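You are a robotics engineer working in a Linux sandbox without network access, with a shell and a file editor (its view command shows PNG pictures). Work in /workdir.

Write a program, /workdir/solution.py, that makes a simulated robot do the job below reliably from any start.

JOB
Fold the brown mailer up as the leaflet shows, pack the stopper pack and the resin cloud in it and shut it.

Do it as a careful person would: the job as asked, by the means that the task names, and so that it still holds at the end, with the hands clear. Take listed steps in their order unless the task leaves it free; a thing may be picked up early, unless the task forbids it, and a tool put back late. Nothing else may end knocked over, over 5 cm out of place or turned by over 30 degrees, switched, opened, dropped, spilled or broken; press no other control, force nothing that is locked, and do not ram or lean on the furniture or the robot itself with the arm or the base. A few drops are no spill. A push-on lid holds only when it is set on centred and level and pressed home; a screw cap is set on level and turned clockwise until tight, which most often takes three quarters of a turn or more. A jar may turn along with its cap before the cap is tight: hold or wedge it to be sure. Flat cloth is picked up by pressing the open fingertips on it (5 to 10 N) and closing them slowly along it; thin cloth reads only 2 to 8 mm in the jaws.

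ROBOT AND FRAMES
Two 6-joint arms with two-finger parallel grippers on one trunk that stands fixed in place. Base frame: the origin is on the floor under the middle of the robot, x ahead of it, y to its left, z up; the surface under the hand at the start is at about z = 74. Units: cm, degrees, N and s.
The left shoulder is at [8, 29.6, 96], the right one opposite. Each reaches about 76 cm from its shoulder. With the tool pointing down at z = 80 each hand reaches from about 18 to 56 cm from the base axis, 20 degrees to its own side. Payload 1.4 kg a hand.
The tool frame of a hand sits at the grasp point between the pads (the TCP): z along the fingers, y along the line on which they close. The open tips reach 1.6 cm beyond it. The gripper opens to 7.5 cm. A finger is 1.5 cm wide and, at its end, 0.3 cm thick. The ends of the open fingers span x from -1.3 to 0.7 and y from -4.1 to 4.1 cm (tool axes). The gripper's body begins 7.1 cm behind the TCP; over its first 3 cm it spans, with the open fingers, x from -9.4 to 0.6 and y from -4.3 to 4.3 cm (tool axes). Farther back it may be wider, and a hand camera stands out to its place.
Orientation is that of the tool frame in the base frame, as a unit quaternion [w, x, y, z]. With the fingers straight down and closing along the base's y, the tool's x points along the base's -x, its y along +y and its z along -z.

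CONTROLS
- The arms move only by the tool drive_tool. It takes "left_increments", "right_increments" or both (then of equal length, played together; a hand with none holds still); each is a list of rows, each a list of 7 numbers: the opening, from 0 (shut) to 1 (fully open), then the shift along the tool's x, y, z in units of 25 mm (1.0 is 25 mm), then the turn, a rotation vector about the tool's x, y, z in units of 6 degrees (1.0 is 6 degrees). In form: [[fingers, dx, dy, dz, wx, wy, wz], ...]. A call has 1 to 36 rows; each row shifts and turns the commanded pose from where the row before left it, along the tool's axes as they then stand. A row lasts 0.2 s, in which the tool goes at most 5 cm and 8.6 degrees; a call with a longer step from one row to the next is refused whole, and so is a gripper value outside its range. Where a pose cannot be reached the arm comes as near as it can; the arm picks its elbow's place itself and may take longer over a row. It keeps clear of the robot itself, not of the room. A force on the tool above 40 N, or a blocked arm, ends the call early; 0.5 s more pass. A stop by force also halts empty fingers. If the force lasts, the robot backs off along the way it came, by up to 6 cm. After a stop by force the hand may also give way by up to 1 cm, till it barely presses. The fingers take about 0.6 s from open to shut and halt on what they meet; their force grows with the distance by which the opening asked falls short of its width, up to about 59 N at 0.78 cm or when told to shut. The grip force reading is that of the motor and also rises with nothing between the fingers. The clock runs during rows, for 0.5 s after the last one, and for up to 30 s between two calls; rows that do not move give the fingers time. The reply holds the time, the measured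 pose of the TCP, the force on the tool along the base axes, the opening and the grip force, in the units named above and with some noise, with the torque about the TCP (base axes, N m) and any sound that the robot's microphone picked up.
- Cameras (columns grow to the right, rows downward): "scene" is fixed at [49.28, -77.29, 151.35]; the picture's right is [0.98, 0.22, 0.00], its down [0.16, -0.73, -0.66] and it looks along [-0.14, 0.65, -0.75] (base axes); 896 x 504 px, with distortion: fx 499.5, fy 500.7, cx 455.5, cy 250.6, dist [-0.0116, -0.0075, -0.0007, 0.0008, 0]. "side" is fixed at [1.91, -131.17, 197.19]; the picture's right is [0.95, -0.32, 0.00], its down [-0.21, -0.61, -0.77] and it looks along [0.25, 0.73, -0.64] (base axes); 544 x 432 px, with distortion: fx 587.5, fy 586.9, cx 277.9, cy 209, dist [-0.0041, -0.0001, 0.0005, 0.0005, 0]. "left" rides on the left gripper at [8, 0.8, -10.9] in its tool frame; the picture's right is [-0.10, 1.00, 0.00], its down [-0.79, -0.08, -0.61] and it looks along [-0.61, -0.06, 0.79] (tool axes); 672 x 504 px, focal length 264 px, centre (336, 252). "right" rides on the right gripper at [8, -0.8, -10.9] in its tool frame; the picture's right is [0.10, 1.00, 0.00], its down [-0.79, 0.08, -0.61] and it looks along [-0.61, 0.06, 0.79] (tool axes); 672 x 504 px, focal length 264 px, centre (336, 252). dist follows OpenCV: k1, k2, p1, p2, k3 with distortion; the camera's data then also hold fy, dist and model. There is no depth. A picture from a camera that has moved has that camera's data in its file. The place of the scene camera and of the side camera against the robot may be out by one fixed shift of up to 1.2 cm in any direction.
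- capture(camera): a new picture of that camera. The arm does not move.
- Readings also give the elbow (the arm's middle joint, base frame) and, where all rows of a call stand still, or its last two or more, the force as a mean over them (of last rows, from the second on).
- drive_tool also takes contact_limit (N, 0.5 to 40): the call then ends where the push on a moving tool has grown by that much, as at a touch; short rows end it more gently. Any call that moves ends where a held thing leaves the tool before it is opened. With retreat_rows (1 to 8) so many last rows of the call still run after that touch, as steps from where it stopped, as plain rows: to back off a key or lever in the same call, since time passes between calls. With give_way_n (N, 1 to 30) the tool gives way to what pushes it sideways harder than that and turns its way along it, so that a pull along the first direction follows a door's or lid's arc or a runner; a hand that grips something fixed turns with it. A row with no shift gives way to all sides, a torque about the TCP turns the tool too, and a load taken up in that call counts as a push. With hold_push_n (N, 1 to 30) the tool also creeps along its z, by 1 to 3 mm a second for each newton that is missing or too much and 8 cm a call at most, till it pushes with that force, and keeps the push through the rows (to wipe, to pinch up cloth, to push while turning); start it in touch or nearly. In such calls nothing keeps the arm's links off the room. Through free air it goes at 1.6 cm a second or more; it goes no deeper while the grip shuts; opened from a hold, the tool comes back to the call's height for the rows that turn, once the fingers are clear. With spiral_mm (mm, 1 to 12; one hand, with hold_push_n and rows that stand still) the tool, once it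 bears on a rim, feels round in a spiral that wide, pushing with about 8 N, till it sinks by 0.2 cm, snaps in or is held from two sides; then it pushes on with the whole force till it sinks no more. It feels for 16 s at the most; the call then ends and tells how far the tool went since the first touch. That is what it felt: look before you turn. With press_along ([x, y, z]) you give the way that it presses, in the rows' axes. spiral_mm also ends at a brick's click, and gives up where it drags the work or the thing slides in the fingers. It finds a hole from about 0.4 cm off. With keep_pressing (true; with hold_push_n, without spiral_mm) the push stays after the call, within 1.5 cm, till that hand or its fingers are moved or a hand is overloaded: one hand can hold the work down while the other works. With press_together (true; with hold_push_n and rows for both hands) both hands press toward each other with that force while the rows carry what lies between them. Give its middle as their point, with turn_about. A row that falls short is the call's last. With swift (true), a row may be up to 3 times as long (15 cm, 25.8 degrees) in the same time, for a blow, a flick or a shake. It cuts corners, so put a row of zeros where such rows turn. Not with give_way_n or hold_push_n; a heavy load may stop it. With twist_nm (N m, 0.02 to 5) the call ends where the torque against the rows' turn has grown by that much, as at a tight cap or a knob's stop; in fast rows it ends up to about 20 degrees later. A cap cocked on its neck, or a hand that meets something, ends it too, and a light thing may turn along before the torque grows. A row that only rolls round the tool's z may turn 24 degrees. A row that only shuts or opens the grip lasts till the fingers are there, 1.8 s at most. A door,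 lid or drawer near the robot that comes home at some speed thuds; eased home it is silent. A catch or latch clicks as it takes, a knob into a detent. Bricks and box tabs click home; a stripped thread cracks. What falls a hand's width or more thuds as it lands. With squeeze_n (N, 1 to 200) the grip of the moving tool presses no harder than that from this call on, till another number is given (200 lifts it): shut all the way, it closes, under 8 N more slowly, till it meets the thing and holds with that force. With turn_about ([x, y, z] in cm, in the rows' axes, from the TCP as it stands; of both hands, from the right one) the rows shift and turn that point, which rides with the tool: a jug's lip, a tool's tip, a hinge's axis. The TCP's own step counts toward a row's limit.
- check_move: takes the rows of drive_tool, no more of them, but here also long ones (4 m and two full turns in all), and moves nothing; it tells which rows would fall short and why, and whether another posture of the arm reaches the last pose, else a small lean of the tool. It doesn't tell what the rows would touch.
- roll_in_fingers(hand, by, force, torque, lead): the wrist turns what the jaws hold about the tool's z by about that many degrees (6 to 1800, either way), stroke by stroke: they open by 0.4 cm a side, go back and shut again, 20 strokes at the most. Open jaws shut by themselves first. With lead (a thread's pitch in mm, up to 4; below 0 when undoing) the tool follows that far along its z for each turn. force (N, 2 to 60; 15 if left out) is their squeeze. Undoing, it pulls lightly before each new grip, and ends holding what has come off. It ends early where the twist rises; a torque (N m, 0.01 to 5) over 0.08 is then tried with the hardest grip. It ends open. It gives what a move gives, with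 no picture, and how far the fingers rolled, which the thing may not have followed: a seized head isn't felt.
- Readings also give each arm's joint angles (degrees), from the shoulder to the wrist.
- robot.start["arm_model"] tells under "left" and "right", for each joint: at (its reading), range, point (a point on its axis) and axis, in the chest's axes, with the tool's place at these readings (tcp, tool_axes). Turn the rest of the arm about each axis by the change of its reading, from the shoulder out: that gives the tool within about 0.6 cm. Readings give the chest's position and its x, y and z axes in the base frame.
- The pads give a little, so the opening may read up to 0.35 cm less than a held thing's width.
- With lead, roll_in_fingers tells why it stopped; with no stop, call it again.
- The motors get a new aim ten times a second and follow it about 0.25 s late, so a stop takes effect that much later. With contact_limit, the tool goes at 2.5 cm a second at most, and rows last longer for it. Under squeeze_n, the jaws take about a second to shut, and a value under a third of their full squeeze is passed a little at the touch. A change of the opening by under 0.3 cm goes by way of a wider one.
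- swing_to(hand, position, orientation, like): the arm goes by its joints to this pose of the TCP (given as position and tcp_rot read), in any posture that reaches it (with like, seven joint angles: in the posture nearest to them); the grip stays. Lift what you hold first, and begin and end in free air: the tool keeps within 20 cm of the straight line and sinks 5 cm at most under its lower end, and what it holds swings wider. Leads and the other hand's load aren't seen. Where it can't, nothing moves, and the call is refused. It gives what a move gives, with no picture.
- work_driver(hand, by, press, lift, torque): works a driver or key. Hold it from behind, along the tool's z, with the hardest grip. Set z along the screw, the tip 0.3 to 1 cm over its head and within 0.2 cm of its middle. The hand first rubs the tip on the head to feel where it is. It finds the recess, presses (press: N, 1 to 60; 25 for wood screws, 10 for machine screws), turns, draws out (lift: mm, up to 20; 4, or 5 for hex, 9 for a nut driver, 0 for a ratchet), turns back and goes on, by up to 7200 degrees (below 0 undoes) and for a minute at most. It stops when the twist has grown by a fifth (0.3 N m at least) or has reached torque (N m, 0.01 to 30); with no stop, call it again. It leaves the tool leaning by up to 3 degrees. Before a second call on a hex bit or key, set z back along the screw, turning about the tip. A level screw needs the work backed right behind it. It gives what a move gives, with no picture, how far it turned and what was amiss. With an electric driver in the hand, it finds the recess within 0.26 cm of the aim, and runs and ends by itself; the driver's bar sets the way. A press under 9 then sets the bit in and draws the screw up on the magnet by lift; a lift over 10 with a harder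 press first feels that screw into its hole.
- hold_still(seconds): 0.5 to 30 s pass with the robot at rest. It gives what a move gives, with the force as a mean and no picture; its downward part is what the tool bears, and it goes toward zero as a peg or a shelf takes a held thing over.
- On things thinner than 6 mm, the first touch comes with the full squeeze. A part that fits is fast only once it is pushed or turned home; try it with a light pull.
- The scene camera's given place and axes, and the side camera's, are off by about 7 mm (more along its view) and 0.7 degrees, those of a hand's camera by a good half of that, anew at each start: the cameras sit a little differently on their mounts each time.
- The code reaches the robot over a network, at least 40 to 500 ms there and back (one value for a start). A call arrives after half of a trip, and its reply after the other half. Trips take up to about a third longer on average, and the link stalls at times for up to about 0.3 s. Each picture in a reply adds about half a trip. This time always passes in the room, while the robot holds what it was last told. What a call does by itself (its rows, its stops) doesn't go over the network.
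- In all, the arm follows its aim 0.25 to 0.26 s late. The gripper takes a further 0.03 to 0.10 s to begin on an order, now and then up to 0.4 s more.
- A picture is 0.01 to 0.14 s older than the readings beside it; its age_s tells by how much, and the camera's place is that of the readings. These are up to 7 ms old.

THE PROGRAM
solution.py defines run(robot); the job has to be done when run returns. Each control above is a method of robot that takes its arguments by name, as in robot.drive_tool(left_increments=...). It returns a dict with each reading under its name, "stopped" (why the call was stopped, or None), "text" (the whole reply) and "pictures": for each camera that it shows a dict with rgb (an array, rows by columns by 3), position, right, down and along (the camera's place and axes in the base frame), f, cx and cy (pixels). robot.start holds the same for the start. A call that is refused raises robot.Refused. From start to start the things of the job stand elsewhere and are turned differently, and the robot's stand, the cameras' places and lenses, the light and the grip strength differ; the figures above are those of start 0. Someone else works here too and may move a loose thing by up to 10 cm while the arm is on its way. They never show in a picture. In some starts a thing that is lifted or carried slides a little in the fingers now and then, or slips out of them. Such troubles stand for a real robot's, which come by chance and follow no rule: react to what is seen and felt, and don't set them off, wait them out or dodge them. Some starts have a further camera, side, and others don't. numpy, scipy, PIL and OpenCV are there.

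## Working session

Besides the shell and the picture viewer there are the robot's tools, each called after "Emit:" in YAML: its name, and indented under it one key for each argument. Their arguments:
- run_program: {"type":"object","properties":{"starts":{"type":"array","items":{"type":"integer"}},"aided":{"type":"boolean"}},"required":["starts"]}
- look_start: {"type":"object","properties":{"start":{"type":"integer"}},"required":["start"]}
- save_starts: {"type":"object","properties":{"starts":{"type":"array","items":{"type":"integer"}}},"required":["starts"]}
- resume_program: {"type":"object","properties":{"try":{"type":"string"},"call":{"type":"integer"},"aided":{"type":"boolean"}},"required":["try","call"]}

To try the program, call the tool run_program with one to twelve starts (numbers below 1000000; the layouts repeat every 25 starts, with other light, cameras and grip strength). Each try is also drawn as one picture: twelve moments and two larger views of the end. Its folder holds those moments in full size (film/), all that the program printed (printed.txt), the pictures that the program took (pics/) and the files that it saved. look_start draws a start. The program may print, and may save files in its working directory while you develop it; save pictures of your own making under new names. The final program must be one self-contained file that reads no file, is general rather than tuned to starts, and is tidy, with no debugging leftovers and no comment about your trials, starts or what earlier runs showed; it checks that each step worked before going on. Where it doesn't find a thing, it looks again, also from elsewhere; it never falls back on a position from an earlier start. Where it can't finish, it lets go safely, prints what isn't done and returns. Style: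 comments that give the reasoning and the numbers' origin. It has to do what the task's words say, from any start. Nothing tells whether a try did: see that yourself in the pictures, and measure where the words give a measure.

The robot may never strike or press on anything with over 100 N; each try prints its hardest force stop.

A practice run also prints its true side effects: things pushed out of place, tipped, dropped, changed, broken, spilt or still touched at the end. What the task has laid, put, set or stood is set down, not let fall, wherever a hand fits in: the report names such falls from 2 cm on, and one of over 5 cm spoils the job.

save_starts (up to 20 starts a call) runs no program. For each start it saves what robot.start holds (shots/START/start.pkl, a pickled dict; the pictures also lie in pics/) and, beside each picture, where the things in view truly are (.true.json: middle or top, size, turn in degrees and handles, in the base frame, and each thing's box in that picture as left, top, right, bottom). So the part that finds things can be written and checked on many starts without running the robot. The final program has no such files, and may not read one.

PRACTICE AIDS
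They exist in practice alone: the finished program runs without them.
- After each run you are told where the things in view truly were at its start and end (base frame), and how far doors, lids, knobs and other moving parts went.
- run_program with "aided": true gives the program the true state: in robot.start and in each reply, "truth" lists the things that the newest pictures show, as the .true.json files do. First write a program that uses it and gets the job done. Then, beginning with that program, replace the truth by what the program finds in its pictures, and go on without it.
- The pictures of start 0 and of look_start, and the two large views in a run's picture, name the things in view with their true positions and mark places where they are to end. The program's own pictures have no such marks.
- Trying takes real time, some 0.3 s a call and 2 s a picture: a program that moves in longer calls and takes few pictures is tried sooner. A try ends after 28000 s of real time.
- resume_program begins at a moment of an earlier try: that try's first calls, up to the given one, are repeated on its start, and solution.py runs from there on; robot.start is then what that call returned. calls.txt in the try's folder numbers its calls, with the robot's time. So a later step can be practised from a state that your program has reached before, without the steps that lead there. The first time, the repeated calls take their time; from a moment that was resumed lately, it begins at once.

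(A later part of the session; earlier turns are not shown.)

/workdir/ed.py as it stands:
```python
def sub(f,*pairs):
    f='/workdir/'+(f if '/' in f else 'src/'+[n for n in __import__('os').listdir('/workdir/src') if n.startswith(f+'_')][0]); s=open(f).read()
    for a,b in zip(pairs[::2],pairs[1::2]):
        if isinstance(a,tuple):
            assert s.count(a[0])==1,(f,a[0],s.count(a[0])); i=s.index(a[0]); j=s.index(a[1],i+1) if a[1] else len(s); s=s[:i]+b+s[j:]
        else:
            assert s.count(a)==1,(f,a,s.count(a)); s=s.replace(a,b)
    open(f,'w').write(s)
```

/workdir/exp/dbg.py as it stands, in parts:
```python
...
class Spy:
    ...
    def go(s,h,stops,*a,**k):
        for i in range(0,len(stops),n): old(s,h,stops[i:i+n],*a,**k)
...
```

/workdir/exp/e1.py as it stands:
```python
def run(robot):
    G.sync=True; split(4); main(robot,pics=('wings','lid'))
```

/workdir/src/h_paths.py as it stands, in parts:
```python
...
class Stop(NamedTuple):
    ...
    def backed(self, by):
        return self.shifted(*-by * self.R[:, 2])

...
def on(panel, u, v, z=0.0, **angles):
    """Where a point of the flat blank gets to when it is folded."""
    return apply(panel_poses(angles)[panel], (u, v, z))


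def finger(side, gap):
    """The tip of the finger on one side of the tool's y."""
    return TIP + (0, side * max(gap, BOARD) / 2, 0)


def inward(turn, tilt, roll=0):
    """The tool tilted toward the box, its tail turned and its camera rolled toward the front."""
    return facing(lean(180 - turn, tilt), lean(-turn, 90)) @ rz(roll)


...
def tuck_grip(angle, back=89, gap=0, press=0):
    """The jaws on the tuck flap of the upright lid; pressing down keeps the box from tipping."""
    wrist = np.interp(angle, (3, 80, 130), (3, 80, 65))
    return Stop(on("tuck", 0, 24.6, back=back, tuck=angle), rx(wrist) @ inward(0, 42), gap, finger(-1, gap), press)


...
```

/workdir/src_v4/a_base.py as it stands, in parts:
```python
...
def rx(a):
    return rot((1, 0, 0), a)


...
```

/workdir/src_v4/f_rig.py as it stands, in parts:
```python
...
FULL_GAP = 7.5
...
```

```bash
cd /workdir; cat src/j_items.py src/a_base.py; cat brief lw; ./lw 71 399
```

```text
PAD = vec(0, 0, 0.8)  # the middle of the pads' contact with a low item
PACKING_TILT = 35  # passes over the front wall with the gripper's body still clear of the lid
PACKING_GRIPS = (35, 29, 41, 23)  # an item taken at another tilt goes in slanting by the difference
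ALL_GRIPS = PACKING_GRIPS + (12, 0, 48, -12)


def item_grip(name, end, tilt):
    """The tool's pose in an item's frame: closing across it, leaning toward one of its ends."""
    return tip_at((0, 0, ITEMS[name][2] - 0.6), rz(end) @ ry(-tilt) @ DOWN, PAD)


def slot(side, slant):
    """An item's pose in the box, rolled a little so that the outer finger clears the side wall."""
    return pose((3.3 * side, 0.4, BOARD + 0.4 + 4 * abs(sind(slant))), ry(-11 * side) @ rz(90) @ ry(slant))


class Packer:
    """Handles the two items."""

    def __init__(self, bench):
        self.bench, self.rig, self.est = bench, bench.rig, bench.est
        self.free_slots = [-1, 1]

    def reach(self, hand, T):
        """The margin at a pose and on the way in to it."""
        return min(self.bench.room({hand: T @ pose(-back * UP)}) for back in (0, 9))

    def glance(self, hand, name):
        """Look at an item from close by; True if it is where it was taken to be."""
        was = self.bench.items[name]
        found = spot_item(self.rig.view(self.rig.picture(hand)), name)
        trace_item(name, found)  # DEBUG
        if found is None:
            self.rig.move({hand: pose(5 * UP) @ self.rig.aim(hand)})
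            self.bench.find_item(name)
            return False
        turn = wrap(2 * (yaw_of(found[0]) - yaw_of(was))) / 2
        self.bench.items[name] = flat_pose(*found[0][:2, 3], yaw_of(was) + turn)
        return np.linalg.norm(found[0][:3, 3] - was[:3, 3]) < 1.2 and abs(turn) < 10

    def places(self, name, zone):
        """Places for an item clear of a zone (points) and all else, the near and roomy ones first."""
        bench, table = self.bench, self.bench.table
        busy = np.vstack([zone, bench.item_points(name)])[:, :2]
        places = block(range(12, 68, 2), range(-46, 62, 2), (TABLE_Z,))
        apart = np.linalg.norm(places[:, None, :2] - busy, axis=2).min(1)
        safe = np.minimum(table.to_any[table.index(places)] - 4, 2 * table.depth(places) - 8)
        merit = np.min([apart - 5, safe, 0 * apart + 5], 0) - 0.12 * np.linalg.norm(places - bench.items[name][:3, 3], axis=1)
        return places[safe > 0][np.argsort(-merit[safe > 0])]

    def draw_near(self, name, zone):
        """With a fingertip, pull an item that no grip reaches toward a place where one does."""
        bench = self.bench

        def at(hand, shift, z):
            return bench.fingertip(hand, bench.items[name][:3, 3] + shift + (ITEMS[name][2] + z) * UP)

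        start = bench.items[name][:3, 3]
        hand = max(HANDS, key=lambda h: bench.room({h: at(h, 0, 0)}) - np.linalg.norm(start - ARM_BASE[h]))
        places = sorted(self.places(name, zone)[:300], key=lambda p: np.linalg.norm(p - start))
        goal = next((p for p in places if bench.room({hand: at(hand, p - start, 0)}) > 6
                     and self.best_grip(name, ALL_GRIPS, pose(p - start) @ bench.items[name])[0] > 12), None)
        if goal is None:
            raise Failed(f"the {name} lies out of reach")
        bench.park(OTHER[hand])
        bench.travel(hand, at(hand, 0, 3) @ pose(-9 * UP))
        if self.glance(hand, name):
            shift = unit(goal - start) * min(np.linalg.norm(goal - start) + 2, 14)
            top = bench.items[name][:3, 3] + ITEMS[name][2] * UP
            self.attempt(hand, lambda h: bench.drag({h: [top + s * shift for s in np.linspace(0, 1, 4)]}, 6))
            bench.items[name] = pose(shift) @ bench.items[name]

    def holds(self, hand, name):
        return abs(self.rig.opening(hand) - ITEMS[name][1] + 0.2) < 0.8

    def transfer(self, hand, name, grip, goal, height):
        """Take an item, carry it at a height and set it down at a pose. False if it did not get there."""
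        bench, rig = self.bench, self.rig
        bench.park(OTHER[hand])
        bench.travel(hand, pose(2 * UP) @ bench.items[name] @ grip @ pose(-8 * UP))
        if not self.glance(hand, name):
            return False
        taken, put = bench.items[name] @ grip, goal @ grip
        rig.move({hand: taken @ pose(-3 * UP)}, 2)
        rig.move({hand: taken}, 0.8)
        rig.move({hand: (None, 0)}, settle=4, squeeze_n=20)
        for path, step in (([pose(height * UP) @ taken], 2), ([pose(height * UP) @ put], 2.5),
                           ([pose(2 * UP) @ put], 1.2), ([put], 0.5)):
            if self.holds(hand, name):
                rig.move({hand: path}, step)
        arrived = self.holds(hand, name)
        rig.move({hand: (None, max(rig.opening(hand), ITEMS[name][1]) + 0.8)}, settle=2, squeeze_n=200)
        rig.move({hand: pose(9 * UP) @ rig.aim(hand)}, 1.5)
        if arrived:
            bench.items[name] = goal
        return arrived

    def set_aside(self, name, zone):
        """Put an item clear of a zone (points), where it can later be taken for packing."""
        bench = self.bench
        for _ in range(7):
            margin, hand, end, tilt = self.best_grip(name, ALL_GRIPS)
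            log("grip", name, round(margin), hand, end, tilt)  # DEBUG
            if margin < 5:
                self.draw_near(name, zone)
                continue
            grip = item_grip(name, end, tilt)
            goals = (flat_pose(*p[:2], atan2d(*(p - ARM_BASE[hand])[1::-1]) - end + turn)
                     for p in self.places(name, zone) for turn in (0, -35, 35, -70, 70))
            goal = next((T for T in goals if self.reach(hand, T @ grip) > 8
                         and self.reach(hand, T @ item_grip(name, end, PACKING_GRIPS[1])) > 8), None)
            if goal is not None: log("grip to", goal[:2, 3], np.linalg.norm((zone - goal[:3, 3])[:, :2], axis=1).min().round(1))  # DEBUG
            if goal is not None and self.attempt(hand, self.transfer, name, grip, goal, 3.5):
                self.rig.move({hand: (goal @ grip @ pose(-10 * UP), FULL_GAP)})
                self.glance(hand, name)
                if np.linalg.norm(bench.items[name][:3, 3] - goal[:3, 3]) < 3:
                    return bench.park(hand)
        raise Failed(f"the {name} could not be moved")

    def best_grip(self, name, tilts, item=None):
        """Margin, hand, end and tilt of the grip with most room; earlier tilts win when there is enough."""
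        item = self.bench.items[name] if item is None else item
        hands = sorted(HANDS, key=lambda h: np.linalg.norm(item[:3, 3] - ARM_BASE[h]))
        grips = [(hand, end, tilt) for hand in hands for tilt in tilts for end in (0, 180)]
        grip, margin = first_good(grips, lambda g: self.reach(g[0], item @ item_grip(name, *g[1:])), 14)
        return margin, *grip

    def attempt(self, hand, action, *arguments):
        """What an action returns; if a move of it ends early, the hand draws back."""
        try:
            return action(hand, *arguments)
        except Failed as why:
            log("   failed:", why)  # DEBUG
            self.rig.back_off(hand)
            return False

    def clear_away(self):
        """Move the items off the blank and out of where it and the hands will sweep."""
        bench = self.bench
        items, bench.items = bench.items, {}
        stations = [self.est.box()]
        hand, spot = bench.best_hand(prise_work, stations[0])
        stations += [spot, bench.best_spot(front_work(hand), spot).pose]
        stations += [bench.best_hand(back_work, stations[-1])[1]]
        stations += [bench.best_spot(together(hand, SIDE_WORK, front_grip()), stations[-1]).pose for hand in HANDS]
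        bench.items = items
        blank = surface_points({})[::2]
        zone = np.vstack([apply(between(A, B, s), blank) for A, B in zip(stations, stations[1:4]) for s in (0, 0.3, 0.6, 1)]
                         + [apply(B, block(range(-28, 29, 4), (-6, 0, 6), (0,))) for B in stations[4:]])
        for name in ITEMS:
            in_the_way = np.linalg.norm((zone - items[name][:3, 3])[:, :2], axis=1).min() < 6
            if in_the_way or self.best_grip(name, PACKING_GRIPS)[0] < 7:
                self.set_aside(name, zone)

    def in_box(self, hand, name):
        """Look into the box: most of the item has to show on its floor."""
        rig = self.rig
        self.bench.travel(hand, Stop(vec(2, -2.5, 17), forward(PACKING_TILT)).pose(hand, self.est.box()))
        self.bench.inspect(hand, 0.8)
        view = rig.view(rig.picture(hand))
        floor = block(np.arange(-7.5, 7.6, 0.25), np.arange(-4.5, 4.9, 0.25), (2,))
        area = sample(view.coloured(name).astype(np.float32), view.pic.project(apply(self.est.box(), floor))).sum() / 16
        log("in box", name, area)  # DEBUG
        return area > 8

    def pack(self, name):
        bench = self.bench
        for _ in range(7):
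            margin, hand, end, tilt = self.best_grip(name, PACKING_GRIPS)
            log("grip", name, round(margin), hand, end, tilt)  # DEBUG
            if margin < 4:
                self.set_aside(name, apply(self.est.box(), block(range(-18, 19, 3), range(-12, 31, 3), (0,))))
                continue
            bench.park(OTHER[hand])
            if not self.in_box(hand, name):
                side = max(self.free_slots, key=lambda s: s * SIDE[hand])
                goal = self.est.box() @ slot(side, tilt - PACKING_TILT) @ pose(R=rz(-end))
                self.attempt(hand, self.transfer, name, item_grip(name, end, tilt), goal, 9)
                if not self.in_box(hand, name):
                    continue
                self.free_slots.remove(side)
            del bench.items[name]
            return bench.park(hand)
        raise Failed(f"the {name} could not be put in")
import re
from typing import NamedTuple

import numpy as np
import cv2
from scipy.optimize import least_squares
from scipy.spatial.transform import Rotation

HANDS = ("left", "right")
UP = np.array([0.0, 0.0, 1.0])
TIP = 1.6 * UP  # the middle of the fingertips in the tool frame


def vec(*a):
    return np.array(a, float)


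def unit(v):
    v = np.asarray(v, float)
    return v / np.linalg.norm(v)


def rot(axis, deg):
    """Rotation matrix about an axis."""
    return cv2.Rodrigues(unit(axis) * np.radians(deg))[0]


def rotvec(R):
    """Rotation vector of a matrix, in degrees."""
    return np.degrees(Rotation.from_matrix(R).as_rotvec())


def from_rotvec(w):
    return cv2.Rodrigues(np.radians(np.asarray(w, float)))[0]


def rx(a):
    return rot((1, 0, 0), a)


def ry(a):
    return rot((0, 1, 0), a)


def rz(a):
    return rot((0, 0, 1), a)


def pose(p=(0, 0, 0), R=None):
    T = np.eye(4)
    T[:3, 3] = p
    if R is not None:
        T[:3, :3] = R
    return T


def inv(T):
    R = T[:3, :3].T
    return pose(-R @ T[:3, 3], R)


def apply(T, pts):
    return np.asarray(pts, float) @ T[:3, :3].T + T[:3, 3]


def between(A, B, s):
    """The pose a share s of the way from A to B."""
    w = rotvec(A[:3, :3].T @ B[:3, :3])
    return pose(A[:3, 3] + s * (B[:3, 3] - A[:3, 3]), A[:3, :3] @ from_rotvec(s * w))


def nudged(T, x):
    """A pose shifted by x[:3] and turned about its own origin by x[3:6], along the outer axes."""
    return pose(T[:3, 3] + x[:3], from_rotvec(x[3:6]) @ T[:3, :3])


def pose_change(A, B):
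    return np.concatenate([B[:3, 3] - A[:3, 3], rotvec(B[:3, :3] @ A[:3, :3].T)])


def first_good(options, margin_of, enough):
    """The first option whose margin is enough, or else the best; and its margin."""
    best = None, -np.inf
    for option in options:
        best = max(best, (option, margin_of(option)), key=lambda pair: pair[1])
        if best[1] >= enough:
            break
    return best


def wrap(a):
    return (a + 180.0) % 360.0 - 180.0


def sind(a):
    return np.sin(np.radians(a))


def cosd(a):
    return np.cos(np.radians(a))


def atan2d(y, x):
    return np.degrees(np.arctan2(y, x))


# Link lengths and joint ranges as robot.start["arm_model"] gives them.
ARM_BASE = {"left": vec(6, 30, 96), "right": vec(6, -30, 96)}
UPPER_ARM, FOREARM, FOREARM_BEND = 26.4, np.hypot(24.5, 6.0), atan2d(6.0, 24.5)
WRIST_LINK = 7.4
WRIST_IN_TOOL = vec(-4.4, 0, -16.63)
TOOL_AT_ZERO = np.array([[0, 0, 1], [0, 1, 0], [-1, 0, 0]], float)
JOINT_LOW = vec(-148, -88, -88, -88, -88, -118)
JOINT_HIGH = vec(148, 118, 85, 88, 88, 118)


def joints_for(hand, T):
    """Elbow-up joint angles for a tool pose, and the least room (degrees) to any limit."""
    w = apply(T, WRIST_IN_TOOL) - ARM_BASE[hand]
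    a1 = atan2d(w[1], w[0])
    M = rz(-a1) @ T[:3, :3] @ TOOL_AT_ZERO.T
    pitch = atan2d(-M[2, 0], M[0, 0])
    a5 = np.degrees(np.arcsin(np.clip(M[1, 0], -1, 1)))
    a6 = atan2d(-M[1, 2], M[1, 1])
    r = np.hypot(w[0], w[1]) - 2.0 - WRIST_LINK * cosd(pitch)
    z = w[2] + WRIST_LINK * sind(pitch)
    d = np.hypot(r, z)
    c = (d * d - UPPER_ARM ** 2 - FOREARM ** 2) / (2 * UPPER_ARM * FOREARM)
    bend = np.degrees(np.arccos(np.clip(c, -1, 1)))
    a2 = 90 - atan2d(z, r) - atan2d(FOREARM * sind(bend), UPPER_ARM + FOREARM * cosd(bend))
    a3 = bend - 90 + FOREARM_BEND
    q = vec(a1, a2, a3, pitch - a2 - a3, a5, a6)
    room = min((q - JOINT_LOW).min(), (JOINT_HIGH - q).min(), 6.0 * (UPPER_ARM + FOREARM - d))
    return q, room


def tool_pose(reply, hand):
    w, x, y, z = reply[hand + "_tcp_rot"]
    return pose(reply[hand + "_position"], Rotation.from_quat([x, y, z, w]).as_matrix())


def arm_chain(hand, q):
    """Tool pose for joint angles, with a point on each joint's axis and that axis."""
    R1 = rz(q[0])
    R2 = R1 @ ry(q[1])
    R3 = R2 @ ry(q[2])
    R4 = R3 @ ry(q[3])
    R5 = R4 @ rz(q[4])
    R = R5 @ rx(q[5]) @ TOOL_AT_ZERO
    shoulder = ARM_BASE[hand] + 2.0 * R1[:, 0]
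    elbow = shoulder + UPPER_ARM * R2[:, 2]
    pitch = elbow + R3 @ (24.5, 0, 6.0)
    wrist = pitch + WRIST_LINK * R4[:, 0]
    points = np.array([ARM_BASE[hand], shoulder, elbow, pitch, wrist, wrist])
    axes = np.array([UP, R1[:, 1], R1[:, 1], R1[:, 1], R4[:, 2], R5[:, 0]])
    return pose(wrist - R @ WRIST_IN_TOOL, R), points, axes


def within_reach(hand, T, margin):
    """The nearest pose that leaves the joints a margin; the fingertips' place counts more than the lean."""
    q, room = joints_for(hand, T)
    if room >= margin:
        return T
    low, high = JOINT_LOW + margin, JOINT_HIGH - margin
    low[2] = FOREARM_BEND - 80 + margin  # the elbow stays bent

    def error(q):
        return pose_change(T @ pose(TIP), arm_chain(hand, q)[0] @ pose(TIP)) * (1, 1, 1, 0.06, 0.06, 0.06)

    return arm_chain(hand, least_squares(error, np.clip(q, low, high), bounds=(low, high), max_nfev=12).x)[0]


JOINT_STIFFNESS = vec(250, 280, 250, 35, 14, 11)  # N m per radian, from force readings against lag


def pushing(hand, T, force, point):
    """The pose to command so that the soft arm, held at T, exerts a force with a point of its tool."""
    _, points, axes = arm_chain(hand, joints_for(hand, T)[0])
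    p = apply(T, point)
    J = np.cross(axes, p - points)
    bend = J @ force / 100 / JOINT_STIFFNESS
    R = from_rotvec(np.degrees(bend @ axes)) @ T[:3, :3]
    return pose(p + bend @ J - R @ point, R)
#!/usr/bin/env python3
# brief run: one line per start
import sys,glob,re
for d in sorted(glob.glob(f'/workdir/runs/{int(sys.argv[1]):03d}_*'),key=lambda d:int(d.split('start')[1])):
    o=[]; cur=None
    for l in open(d+'/log.txt'):
        l=l.strip(); w=l.split()
        if l.startswith('CHECK'): o.append(f'@{w[1]}:{w[3]}'); t=w[5]
        elif l.startswith('== fold'): cur=w[2]
        elif 'STATE' in l and cur:
            m=re.search(' '+cur+r':(-?\d+)~\d+(\(.*?\))?',l)
            if m and (len(o)<1 or o[-1]!=m[1]+(m[2] or '')): o.append(m[1]+(m[2] or ''))
        elif l.startswith('failed'): o.append('F:'+('stop' if 'force' in l else 'reach' if 'reach' in l else ' '.join(w[-3:])))
        elif l.startswith('FAILED'): o.append(l[:90])
        elif 'relocate' in l: o.append('reloc')
        elif 'left the tool' in l: o.append('lost')
        elif 'click' in l: o.append('click')
        elif l.startswith('grip to'): pass
        elif 'leant' in l or 'blocked' in l: o.append('LEANT')
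        elif l.startswith('grip'): o.append('g'+w[2][0]+w[3])
        elif l.startswith('slide'): o.append('S')
        elif l.startswith(('route','in box')): o.append(l.replace(' ','')[:24])
    print(d.split('start')[1]+':',' '.join(o))
#!/usr/bin/env python3
# lw run/start [from] [to]: waypoints with only those true values that changed
import sys,re,subprocess,os
t=subprocess.run(['/workdir/lg',*sys.argv[1:]],env={**os.environ,'V':'1'},capture_output=True,text=True).stdout
o=''; last={}
for l in t.split('\n'):
    if l.startswith('TRUE'):
        m=re.search(r'\[(\S+), (\S+), (\S+)\] (\S+) (\S+)',l); d=dict(zip(('x','y','z','yaw','tilt'),map(float,m.groups())))
        d.update({a:float(b) for a,b in re.findall(r'(\w+)=(-?\d+)',l)})
        for k,v in d.items():
            if abs(v-last.get(k,-999))>=(.5 if len(k)==1 else 2): o+=f' {k}={v:g}'; last[k]=v
    else: o+='\n'+re.sub(r'>> stopped in (row \d+) \((.)\w* hand\): the (held thing|force)',r'>>\1 \2 \3',l.lstrip('.'))[:170].replace(' off ',' ').replace('-0. ','0 ').replace('. ',' ').replace('.]',']')
print(o)

#### 071_start2
```

```bash
cd /workdir; ls runs | tail -12; grep -n CHECK runs/071*/log.txt; cat lg; V=1 ./lw 71 | tail -62
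```

```text
064_start2
064_start20
064_start3
065_start2
065_start23
065_start3
066_start2
067_start2
068_start2
069_start2
070_start2
071_start2
78:CHECKPOINT wings call 399 clock 804.9
138:CHECKPOINT lid call 461 clock 956.8
139:CHECKPOINT end call 462 clock 962.2
#!/usr/bin/env python3
# lg [run number] [from checkpoint] [to checkpoint]; V=1 shows waypoints
import sys,re,glob,os
a=sys.argv[1:]+['']*3
n,_,st=a[0].partition('/')
d=sorted(glob.glob(f'/workdir/runs/{int(n):03d}_start'+(st or '*') if n.isdigit() else '/workdir/runs/*_start'+(st or '*')))[-1]; on=not a[1]; out='#### '+os.path.basename(d)
for l in open(d+'/log.txt'):
    l=re.sub(r' +',' ',re.sub(r'\[ +','[',l.strip())).replace('_ear','E').replace('. ',' ').replace('.]',']').replace('np.float64','') if not l.startswith('   .') else '.'+re.sub(r' +',' ',re.sub(r'\[ +','[',l[4:].strip()))
    if l.startswith('CHECKPOINT'):
        n=l.split(); on=on or n[1]==a[1]
        if on: out+=f'\n@{n[1]} {n[3]} t={float(n[5]):.0f}'
        if n[1]==a[2]: break
    elif on and (l[0]!='.' or os.environ.get('V')): out+=(' ' if l[:2]=='==' and out.split('\n')[-1][0]=='@' else '\n')+l[:260].replace('STATE ','')
print(out)
356 50.2 0.2 -86 err -0.6 -0.1 1 wingL:99~2(97) m 201/221
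358 r [8.7 -5.8 8.9] [-0.1 0 -0.2] F [-2 7 -2] g 4.5
362 l [10 -6 8.1] [-0.1 0.1 0.4] F [2 -5 0] g 4.0
364 49.8 -0.1 -86 err -0.4 -0.5 1 front:84~5(90) m 165/204
365 l [4.8 -5.1 4.7] [0.1 0.1 0.2] F [3 -5 1] g 3.5
368 l [4.8 -5.1 4.3] [0 0.2 0.5] F [1 1 10] g 0.2
370 l [4.8 -5.2 4.3] [0 0.2 0.5] F [1 1 10] g 0.2
spot [50 -0 -86] -> [50 0 -95] 18 -10
373 r [17 -3 13] [0.3 -0.2 0 ] F [0 -5 0] g 7.5 yaw=-95 front=91
375 49.8 -0.5 -94 err -0.3 -0.1 1 tilt 1 m 183/192
== fold wingR 0
376 r [11 6.3 10.8] [0.1 -0.1 0.3] F [1 0 2] g 4.5
379 r [10.7 4.1 10.9] [0.2 0.1 0 ] F [-1 6 1] g 0.2 wingR=27
381 r [9.1 2.5 11 ] [0.7 0.2 -0.1] F [1 2 1] g 0.8 wingR=54
383 r [6.9 2.3 11 ] [0.9 0.1 -0.1] F [5 -5 1] g 2.6 wingR=84
385 r [5.5 3.1 11 ] [0.7 0.1 -0.2] F [6 -5 2] g 2.6 wingR=115
387 r [10.3 -1.4 13.7] [0.3 0.2 0.1] F [-3 3 -1] g 2.6 wingR=58
389 r [15 3.2 13 ] [0.2 0.1 0 ] F [-1 -8 -1] g 6.0
391 r [5 2.8 13 ] [0.5 0 -0.2] F [3 1 1] g 5.0 wingR=120
393 r [4.4 5 13 ] [0.5 0.4 -0.1] F [2 1 -1] g 0.6 wingR=172
395 r [14 2.3 13 ] [0.3 -0.1 -0.1] F [-1 -3 -1] g 6.0 back=86 wingR=91
397 r [15 -6 19] [0.1 -0.1 0 ] F [0 5 -1] g 7.3
399 50.1 -0.2 -95 err -0.5 -0.1 0 wingR:93~2(91) m 216/236
@wings 399 t=805
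spot [50 -0 -95] -> [48 0 -65] 18 -32
spot [50 -0 -95] -> [46 -2 -105] 18 -17
spot [50 -0 -95] -> [46 -2 -105] 18 -17
403 l [8.7 -5.8 8.9] [0 0.1 0 ] F [0 6 -2] g 4.5 x=47.7 y=-2.6 yaw=-105
406 r [15 -6 19] [0.2 -0.1 0 ] F [0 1 1] g 7.3
408 47.6 -1.9 -105 err -0.7 -0.3 0 m 231/260
== fold tuck 0
409 r [0 6.9 19.5] [0.3 0 -0.2] F [-5 7 1] g 6.0
412 r [0 4 19.3] [0.2 0.5 -0.2] F [-1 2 9] g 0.2 lid=6 tuck=30
414 r [0 2.5 17.7] [0.1 0.2 -0.3] F [2 -2 8] g 0.2 tuck=70
416 r [0 2.4 17.2] [0.2 0 -0.3] F [0 0 8] g 0.2 tuck=79
418 r [0 2.9 15.8] [0.3 0.2 0.7] F [3 -3 6] g 3.0 lid=3 tuck=90
420 r [0 3.4 15 ] [0.3 0.2 0.3] F [0 -2 4] g 3.0 tilt=2 tuck=114
423 r [0 4.3 18.9] [0.2 0.1 -0.2] F [-3 2 -3] g 3.0 tilt=0 tuck=66
425 r [4 1.2 22 ] [0.2 0.3 0.1] F [-5 3 -1] g 3.0
427 r [15 -6 19] [0.2 0.1 -0.1] F [-2 3 0] g 7.5
429 48.0 -2.1 -105 err -0.4 -0.1 -0 tuck:67~1(66) m 234/270
== fold lid 0
430 r [0 3.1 21.7] [0.4 -0.2 0.1] F [5 -7 -3] g 7.5
432 r [0 3 14.9] [0.4 -0.3 -0.5] F [-2 3 3] g 4.5 tilt=4 tuck=122
434 r [0 1.9 14.7] [0.3 0.3 -0.5] F [-3 6 2] g 3.3 tilt=0 lid=6 tuck=128
436 r [0 -1.8 12 ] [0.2 1 -0.1] F [-1 6 4] g 3.7 back=91 lid=18 tuck=133
438 r [0 -3.8 6.3] [-0.1 0.7 0.5] F [3 -2 7] g 4.1 lid=59 tuck=135
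440 r [0 -1 8.4] [-0.1 1 0.7] F [-1 1 0] g 5.0 tuck=124
442 r [0 -1.3 6.5] [-0.6 1.3 1.1] F [6 -6 13] g 5.1 y=-2 yaw=-107 lid=76 tuck=118
445 >>row 4 r held thing left the tool; the commanded pose is now the measured one
446 r [0 -1.3 17.7] [0 0 -0.3] F [2 -1 -3] g 5.0 lid=73 tuck=103
449 r [15 -6 19] [0 0.1 0 ] F [1 1 -3] g 7.3
451 48.0 -1.2 -106 err -0.7 -0.2 1 lid:73~1(73) tuck:95~1(103) m 150/172
== fold lid 1
452 r [0 -0.9 9.6] [-0.1 -0.1 0.4] F [1 0 2] g 5.0
454 r [0 -1.3 6.5] [-0.1 0.1 0 ] F [4 -3 6] g 5.0 front=89 lid=91 tuck=88
457 r [0 -1.3 17.7] [-0.2 0 0 ] F [1 -1 -3] g 5.0 lid=89 tuck=91
459 r [15 -6 19] [0 0 0] F [-2 3 0] g 7.3
461 48.1 -1.4 -107 err -0.5 -0.1 -0 lid:88~1(89) tuck:97~4(91) m 130/139
@lid 461 t=957
@end 462 t=962
```

```bash
cd /workdir; python3 - <<'E'
from ed import sub
sub('h','gap = min((p - on_lid) @ R[:, 1] + wider, FULL_GAP)','gap = min((p - on_lid) @ R[:, 1] + 0.4 + wider, FULL_GAP)',
 'def lid_press(lid, wrist=10, press=3):','def lid_press(lid, press=3):',
 'rx(wrist) @ inward(0, 45), 5, finger(-1, 5), press)','rx(8) @ inward(0, 45), 6.3, finger(-1, 6.3), press)')
sub('k','np.linspace(lid, 70, 8)]','np.linspace(lid, 69, 8)]','[lid_press(75, 22)]','[lid_press(74)]')
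E
sed -i 's/G.sync=True; split(4); main(robot,pics=(.wings.,.lid.))/split(3); main(robot,pics=("lid",))/' exp/e1.py; cat exp/e1.py; ./mk exp/e1.py runs/071_start2/ck_wings.pkl
```

```text
def run(robot):
    split(3); main(robot,pics=("lid",))
```

Emit:
resume_program:
  try: "071_start2"
  call: 399
  aided: true

```text
start 2: the program ran to its end; ended at 981 s after 81 calls; force stops 0; side effects: none; picture: runs/072_start2/film.png
truly, at the start (base frame, cm): brown mailer middle [47.2, -2.8, 74.2], turned -55.0 degrees; stopper pack middle [42.5, -36.8, 75.0], turned 175.0 degrees; brown mailer inside top [47.5, -2.6, 74.3], turned -55.0 degrees; resin cloud middle [41.0, 30.4, 74.9], turned -33.0 degrees; brown mailer left inner wall middle [36.3, 12.6, 74.2], turned to -0.0 degrees (shut 90.0, open 0.0); brown mailer left wall top middle [38.3, 9.8, 74.2], turned to -0.0 degrees (shut 90.0, open 0.0); brown mailer left outer wall middle [40.3, 7.0, 74.2], turned to 0.0 degrees (shut 90.0, open 0.0); brown mailer left front ear middle [34.4, 1.3, 74.2], turned to -0.0 degrees (shut 90.0, open 0.0); brown mailer left back ear middle [47.7, 10.7, 74.2], turned to -0.0 degrees (shut 90.0, open 0.0); brown mailer front wall middle [40.5, -7.6, 74.2], turned to -0.0 degrees (shut 90.0, open 0.0); brown mailer left lid wing middle [54.9, 14.8, 74.2], turned to -0.0 degrees (shut 90.0, open 0.0); brown mailer back wall middle [54.0, 2.0, 74.2], turned to -0.0 degrees (shut 90.0, open 0.0); brown mailer right front ear middle [46.7, -16.3, 74.2], turned to -0.0 degrees (shut 90.0, open 0.0); brown mailer lid middle [60.7, 6.7, 74.2], turned to -0.0 degrees (shut 90.0, open 0.0); brown mailer right outer wall middle [54.1, -12.6, 74.2], turned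 to 0.0 degrees (shut 90.0, open 0.0); brown mailer right wall top middle [56.1, -15.5, 74.2], turned to -0.0 degrees (shut 90.0, open 0.0)
truly, at the end (base frame, cm): brown mailer middle [35.6, -3.1, 74.1], turned -150.0 degrees; stopper pack middle [32.9, -5.3, 75.3], turned 120.0 degrees; brown mailer inside top [35.8, -3.5, 74.3], turned -150.0 degrees; resin cloud middle [39.3, -1.6, 75.2], turned -62.0 degrees; brown mailer tuck flap middle [33.0, 1.3, 86.0], turned to 62.2 degrees (shut 90.0, open 0.0); brown mailer right lid wing middle [28.8, -6.8, 82.0], turned to 90.5 degrees (shut 90.0, open 0.0); brown mailer lid middle [36.2, -4.2, 83.7], turned to 47.8 degrees (shut 90.0, open 0.0); brown mailer right wall top middle [28.2, -7.4, 80.5], turned to 79.6 degrees (shut 90.0, open 0.0); brown mailer right inner wall middle [28.5, -7.2, 77.5], turned to 99.7 degrees (shut 90.0, open 0.0); brown mailer right outer wall middle [27.9, -7.6, 77.3], turned to 89.7 degrees (shut 90.0, open 0.0); brown mailer front wall middle [33.0, 1.3, 77.3], turned to 90.9 degrees (shut 90.0, open 0.0); brown mailer left lid wing middle [41.9, 0.8, 82.0], turned to 96.1 degrees (shut 90.0, open 0.0); brown mailer back wall middle [38.1, -7.5, 77.3], turned to 91.2 degrees (shut 90.0, open 0.0); brown mailer left wall top middle [42.9, 1.2, 80.5], turned to 78.0 degrees (shut 90.0, open 0.0); brown mailer left inner wall middle [42.6, 1.0, 77.5], turned to 101.2 degrees (shut 90.0, open 0.0); brown mailer left outer wall middle [43.2, 1.3, 77.3], turned to 89.7 degrees (shut 90.0, open 0.0)
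truly, parts that move: brown mailer left inner wall turns from 90 (shut) to 0 (open) degrees: -0 at the start, -0 to 101.6 on the way, 101.2 at the end; brown mailer left wall top turns from 90 (shut) to 0 (open) degrees: -0 at the start, -0 to 78 on the way, 78 at the end; brown mailer left outer wall turns from 90 (shut) to 0 (open) degrees: 0 at the start, 0 to 89.7 on the way, 89.7 at the end; brown mailer left front ear turns from 90 (shut) to 0 (open) degrees: -0 at the start, -0 to 89.5 on the way, 89.5 at the end; brown mailer left back ear turns from 90 (shut) to 0 (open) degrees: -0 at the start, -0 to 89.5 on the way, 89.5 at the end; brown mailer front wall turns from 90 (shut) to 0 (open) degrees: -0 at the start, -0 to 91.2 on the way, 90.9 at the end; brown mailer left lid wing turns from 90 (shut) to 0 (open) degrees: -0 at the start, -0.2 to 172 on the way, 96.1 at the end; brown mailer back wall turns from 90 (shut) to 0 (open) degrees: -0 at the start, -0 to 91.2 on the way, 91.2 at the end
```

```bash
cd /workdir; ./lw 72
```

```text
#### 072_start2
spot [50 -0 -95] -> [48 0 -65] 18 -32
spot [50 -0 -95] -> [46 -2 -105] 18 -17
spot [50 -0 -95] -> [46 -2 -105] 18 -17
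403 l [8.7 -5.8 8.9] [0 0.1 0 ] F [-1 4 -1] g 4.5 x=47.7 y=-2.5 z=74.1 yaw=-105 tilt=0 back=86 backEL=90 front=91 innerL=101 innerR=100 outerL=90 outerR=90 topL=78 topR=79 wingL=96 wingR=91
406 r [15 -6 19] [0.2 -0.1 0 ] F [0 2 1] g 7.3 backER=89
408 47.5 -1.9 -104 err -0.6 -0.4 1 m 233/259
== fold tuck 0
409 r [0 6.9 19.5] [0.2 0 -0.2] F [-3 6 1] g 6.0
412 r [0 4.6 19.5] [0.3 0.2 -0.5] F [1 -1 9] g 0.2 lid=8 tuck=15
414 r [0 3.1 18.6] [0.2 0.2 -0.4] F [0 0 7] g 0.2 tuck=47
416 r [0 2.4 17.2] [0.3 0.1 -0.3] F [1 0 8] g 0.2 tuck=77
418 r [0 2.7 16.2] [0.3 0.3 0.7] F [3 -2 3] g 2.3 lid=5 tuck=79
420 r [0 3.4 15 ] [0.3 0.3 0.7] F [1 -1 1] g 3.1 tilt=2 tuck=107
423 r [0 3.5 17.8] [0.3 0.1 0.1] F [1 -2 -3] g 3.0 tilt=0 tuck=70
425 r [4 1.2 22 ] [0.1 0.2 0 ] F [-4 3 -2] g 3.0 tuck=62
427 r [15 -6 19] [0.2 0.1 -0.2] F [-2 3 0] g 7.5
429 48.0 -2.1 -105 err -0.3 -0.1 0 tuck:64~1(62) m 232/270
== fold lid 0
430 r [0 3.2 21.9] [0.3 -0.1 0.2] F [4 -8 -3] g 7.5
432 r [0 2.7 15.8] [0 0.3 0.3] F [4 0 9] g 6.1 back=91 lid=11
434 r [0 1.9 14.7] [0.5 0.4 -0.8] F [-3 7 1] g 3.8 x=45.9 y=-1.9 yaw=-113 lid=6
436 r [0 -0.7 13.2] [0.5 0.3 -0.8] F [0 2 0] g 3.9 x=43.1 y=-0.5 yaw=-122
438 r [0 -3.2 9.5] [0.2 0.3 -0.3] F [-3 5 1] g 4.1 x=40.1 y=0.9 yaw=-130 lid=16
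440 r [0 -3.8 6.5] [0 0.2 0 ] F [-1 0 5] g 4.7 lid=38
442 r [0 -1 8.5] [0.6 0 -0.5] F [2 -3 0] g 6.3 x=37.4 y=2.7 yaw=-141 lid=17
444 r [0 -1.3 6.5] [0.9 -0.3 -1.2] F [3 -2 2] g 6.3 y=3.2 lid=19
447 r [0 -1.3 17.7] [0.1 0.2 -0.3] F [-1 0 -4] g 6.3 lid=17 tuck=60
449 r [15 -6 19] [0.2 0.2 -0.2] F [-2 3 0] g 7.3
451 fit right 30 104 [1.4 2.4 -0 0 -0 3.5]
454 fit scene 7 20 [0.1 1.8 -0 0 0 1.1]
454 39.8 9.0 -108 err -5.8 -2.7 33 lid:43~2(17) tuck:62~10(60) m 56/90
== fold lid 1
455 r [0 -4.7 20.4] [0.2 0 -0.2] F [5 -2 -1] g 7.3
457 r [0 -3.3 11.1] [-1.1 0.3 0.7] F [3 -3 5] g 6.4 y=1.5 lid=34 tuck=70
459 r [0 -2.8 10.4] [-0.6 0.5 0.3] F [-2 0 4] g 4.2 y=-0.7 lid=41 tuck=78
461 r [0 -3.3 9.3] [-0.3 0.3 0.1] F [-1 1 4] g 4.2 x=36.8 y=-1.3 lid=46
463 r [0 -3.7 7.6] [-0.3 0.1 -0.1] F [-1 0 3] g 4.3 lid=52
465 r [0 -3.8 6.5] [-0.1 0 -0.3] F [-3 0 3] g 4.7 y=-2.1 yaw=-143 lid=60 tuck=73
467 r [0 -1 8.5] [-0.1 0.4 -0.4] F [1 1 -1] g 6.3 x=35.9 y=-2.6 yaw=-146 frontEL=90 tuck=68
469 r [0 -1.3 6.5] [0.5 0 -0.8] F [-1 1 4] g 6.3 yaw=-148 lid=77 tuck=63
472 r [0 -1.3 17.7] [0 0.3 -0.4] F [-1 0 -3] g 6.3 y=-3.1 yaw=-150 lid=48
474 r [15 -6 19] [0 0 1.2] F [-2 1 1] g 7.3
476 fit right 27 130 [-0.6 -1.5 0 -0 0.1 -1.5]
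479 fit scene 57 169 [-2.5 9.4 0 0 -0 6.8]
479 fit right 49 101 [1.2 0.1 -0 -0 0.1 3 ]
FAILED lid the mailer does not look as expected
```

```bash
cd /workdir; ./mont v/a.jpg 4 400 runs/072_start2/p43[1357]_right.jpg runs/071_start2/p43[1357]_right.jpg
```

```text
(no output)
```

View /workdir/v/a.jpg

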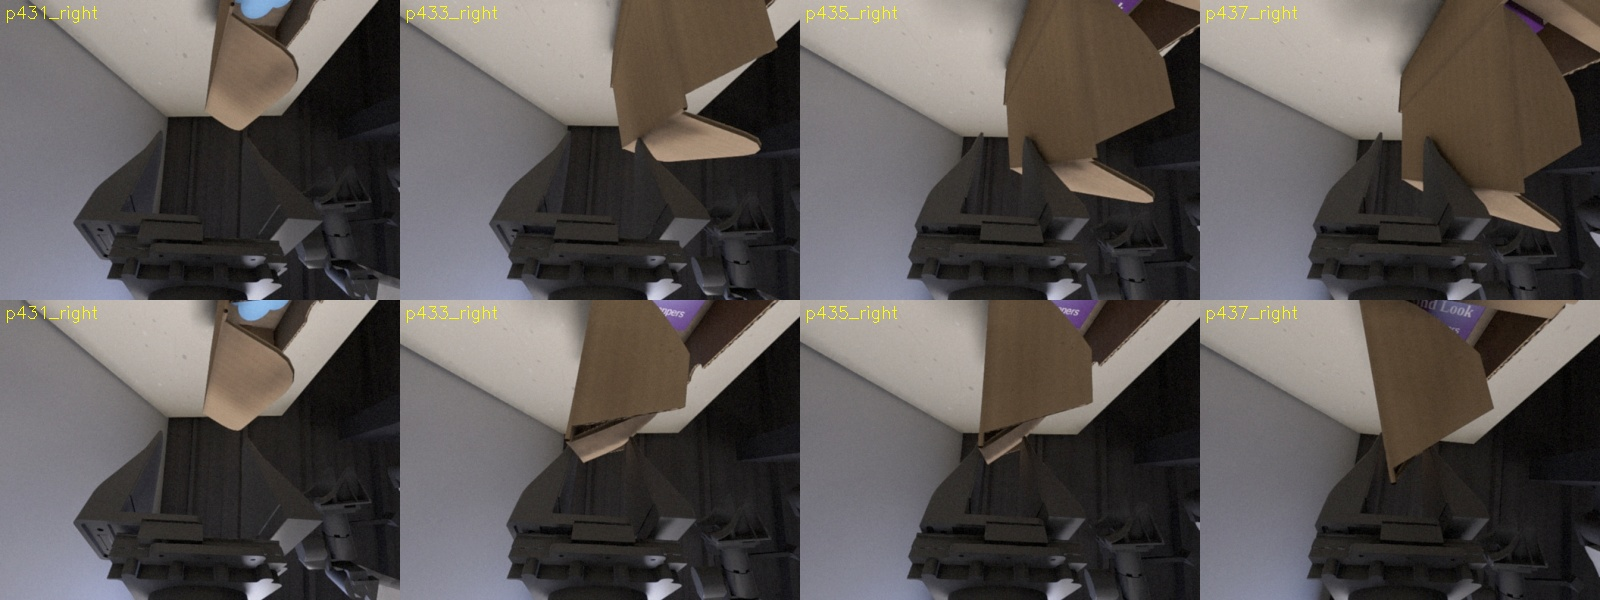

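```bash
cd /workdir; ./mont v/a.jpg 2 672 runs/072_start2/p43[13]_right.jpg; grep -A1 -E '\. 43[024] ' runs/072_start2/log.txt | cut -c1-330; tail -5 runs/072_start2/printed.txt; ls runs/072_start2/film
```

```text
   . 430 r [ 0.   3.2 21.9] off [ 0.3 -0.1  0.2] F [ 4 -8 -3] g 7.5
    TRUE  [48.0, -2.5, 74.1] -105.0 0 back=85 back_earL=90 back_earR=89 front=91 front_earL?90 front_earR?90 innerL=101 innerR=100 outerL?90 outerR=90 topL=78 topR=79 tuck=62 wingL=96 wingR=91
   . 432 r [ 0.   2.7 15.8] off [0.  0.3 0.3] F [4 0 9] g 6.1
    TRUE  [47.9, -2.5, 74.1] -105.0 0 back=91 back_earL=90 back_earR=90 front=91 front_earL?90 front_earR?90 innerL=101 innerR=100 lid=11 outerL?90 outerR=90 topL=78 topR=79 tuck=62 wingL=96 wingR=91
   . 434 r [ 0.   1.9 14.7] off [ 0.5  0.4 -0.8] F [-3  7  1] g 3.8
    TRUE  [45.9, -1.9, 74.1] -113.0 0 back=91 back_earL=90 back_earR=90 front?91 front_earL?90 front_earR?90 innerL=101 innerR=100 lid=6 outerL?90 outerR=90 topL=78 topR=80 tuck=62 wingL=96 wingR=91
00_689s.png
01_726s.png
02_765s.png
03_805s.png
04_849s.png
05_903s.png
06_903s.png
07_913s.png
08_967s.png
09_976s.png
10_981s.png
11_981s.png
```

View /workdir/v/a.jpg

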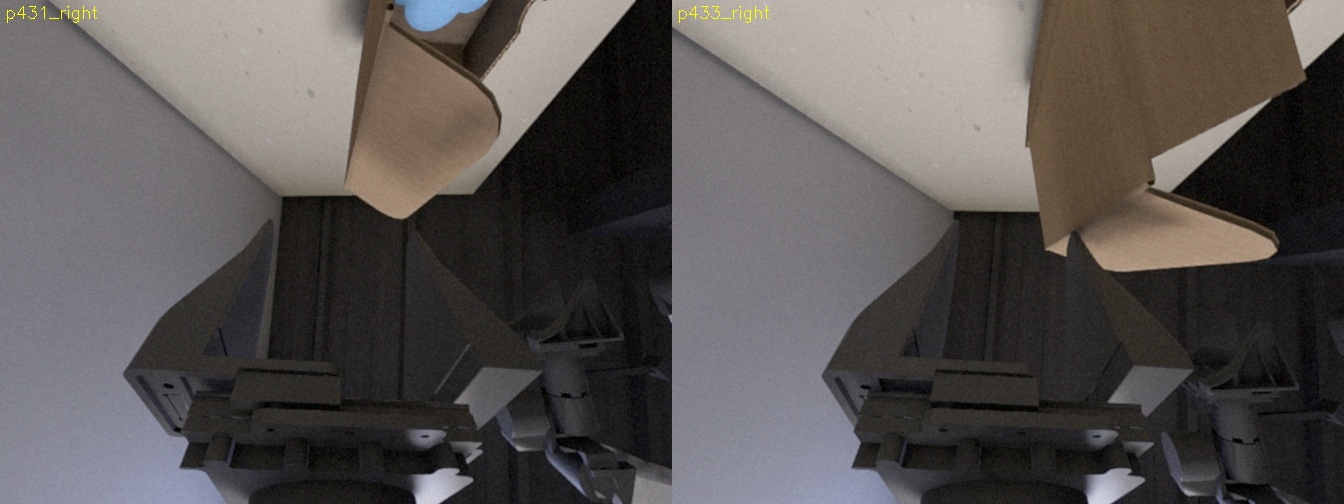

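```bash
cd /workdir; python3 - <<'E'
from ed import sub
sub('h','p = on("tuck", 0, 25.0, back=back, lid=lid, tuck=tuck)','p = on("tuck", 0, np.interp(tuck, (90, 120), (25.8, 24.9)), back=back, lid=lid, tuck=tuck)')
sub('k','''            self.go(hand, [tuck_grip(a, 86, 3) for a in (110, 90, 70, 45)] + [tuck_grip(45, 86, 3).backed(6)], 1.2)
''','''            # That has pushed the back wall back; it is drawn upright again before the flap is let go.
            self.go(hand, [tuck_grip(*state) for state in ((105, 86, 3), (85, 87, 1), (75, 88), (75, 88), (68, 93), (62, 92, 1))], 0.7)
            self.go(hand, [tuck_grip(45, 91, 3), tuck_grip(45, 91, 3).backed(6)], 1.2)
''','''                    (tuck, back, 5, 0), (85, back, 3, 2), (105, back, 2, 3), (120, back, 1.2), (120, 90))], 0.6, 5)
''','''                    (tuck, back, 5, 0), (85, 92, 3, 1), (105, 92, 2, 2), (120, 91, 1, 3), (120, 90))], 0.6, 5)
''')
E
./mk exp/e1.py runs/071_start2/ck_wings.pkl
```

```text
(no output)
```

Emit:
resume_program:
  try: "071_start2"
  call: 399
  aided: true

```text
start 2: the program ran to its end; ended at 1098 s after 126 calls; force stops 0; side effects: none; picture: runs/073_start2/film.png
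truly, at the start (base frame, cm): brown mailer middle [47.2, -2.8, 74.2], turned -55.0 degrees; stopper pack middle [42.5, -36.8, 75.0], turned 175.0 degrees; brown mailer inside top [47.5, -2.6, 74.3], turned -55.0 degrees; resin cloud middle [41.0, 30.4, 74.9], turned -33.0 degrees; brown mailer left inner wall middle [36.3, 12.6, 74.2], turned to -0.0 degrees (shut 90.0, open 0.0); brown mailer left wall top middle [38.3, 9.8, 74.2], turned to -0.0 degrees (shut 90.0, open 0.0); brown mailer left outer wall middle [40.3, 7.0, 74.2], turned to 0.0 degrees (shut 90.0, open 0.0); brown mailer left front ear middle [34.4, 1.3, 74.2], turned to -0.0 degrees (shut 90.0, open 0.0); brown mailer left back ear middle [47.7, 10.7, 74.2], turned to -0.0 degrees (shut 90.0, open 0.0); brown mailer front wall middle [40.5, -7.6, 74.2], turned to -0.0 degrees (shut 90.0, open 0.0); brown mailer left lid wing middle [54.9, 14.8, 74.2], turned to -0.0 degrees (shut 90.0, open 0.0); brown mailer back wall middle [54.0, 2.0, 74.2], turned to -0.0 degrees (shut 90.0, open 0.0); brown mailer right front ear middle [46.7, -16.3, 74.2], turned to -0.0 degrees (shut 90.0, open 0.0); brown mailer lid middle [60.7, 6.7, 74.2], turned to -0.0 degrees (shut 90.0, open 0.0); brown mailer right outer wall middle [54.1, -12.6, 74.2], turned to 0.0 degrees (shut 90.0, open 0.0); brown mailer right wall top middle [56.1, -15.5, 74.2], turned to -0.0 degrees (shut 90.0, open 0.0)
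truly, at the end (base frame, cm): brown mailer middle [48.4, -2.7, 74.1], turned -98.0 degrees; stopper pack middle [48.5, -6.2, 75.3], turned 170.0 degrees; brown mailer inside top [48.8, -2.8, 74.3], turned -98.0 degrees; resin cloud middle [49.0, 0.5, 75.2], turned -9.0 degrees; brown mailer right lid wing middle [46.9, -10.2, 81.5], turned to 90.7 degrees (shut 90.0, open 0.0); brown mailer right wall top middle [47.1, -11.1, 80.5], turned to 80.1 degrees (shut 90.0, open 0.0); brown mailer tuck flap middle [42.9, -1.9, 85.0], turned to 63.4 degrees (shut 90.0, open 0.0); brown mailer right outer wall middle [47.1, -11.4, 77.3], turned to 89.6 degrees (shut 90.0, open 0.0); brown mailer right inner wall middle [47.2, -10.7, 77.5], turned to 99.1 degrees (shut 90.0, open 0.0); brown mailer lid middle [49.3, -2.8, 83.4], turned to 52.8 degrees (shut 90.0, open 0.0); brown mailer front wall middle [43.4, -1.9, 77.3], turned to 91.2 degrees (shut 90.0, open 0.0); brown mailer back wall middle [53.4, -3.4, 77.3], turned to 91.2 degrees (shut 90.0, open 0.0); brown mailer left lid wing middle [49.1, 4.8, 81.5], turned to 94.4 degrees (shut 90.0, open 0.0); brown mailer left wall top middle [49.6, 5.7, 80.5], turned to 78.5 degrees (shut 90.0, open 0.0); brown mailer left inner wall middle [49.6, 5.4, 77.5], turned to 100.8 degrees (shut 90.0, open 0.0); brown mailer left outer wall middle [49.7, 6.1, 77.3], turned to 89.7 degrees (shut 90.0, open 0.0)
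truly, parts that move: brown mailer left inner wall turns from 90 (shut) to 0 (open) degrees: -0 at the start, -0 to 101.2 on the way, 100.8 at the end; brown mailer left wall top turns from 90 (shut) to 0 (open) degrees: -0 at the start, -0 to 78.5 on the way, 78.5 at the end; brown mailer left outer wall turns from 90 (shut) to 0 (open) degrees: 0 at the start, 0 to 89.7 on the way, 89.7 at the end; brown mailer left front ear turns from 90 (shut) to 0 (open) degrees: -0 at the start, -0 to 89.5 on the way, 89.5 at the end; brown mailer left back ear turns from 90 (shut) to 0 (open) degrees: -0 at the start, -0 to 89.5 on the way, 89.5 at the end; brown mailer front wall turns from 90 (shut) to 0 (open) degrees: -0 at the start, -0 to 91.2 on the way, 91.2 at the end; brown mailer left lid wing turns from 90 (shut) to 0 (open) degrees: -0 at the start, -0 to 96.6 on the way, 94.4 at the end; brown mailer back wall turns from 90 (shut) to 0 (open) degrees: -0 at the start, -0 to 91.2 on the way, 91.2 at the end
```

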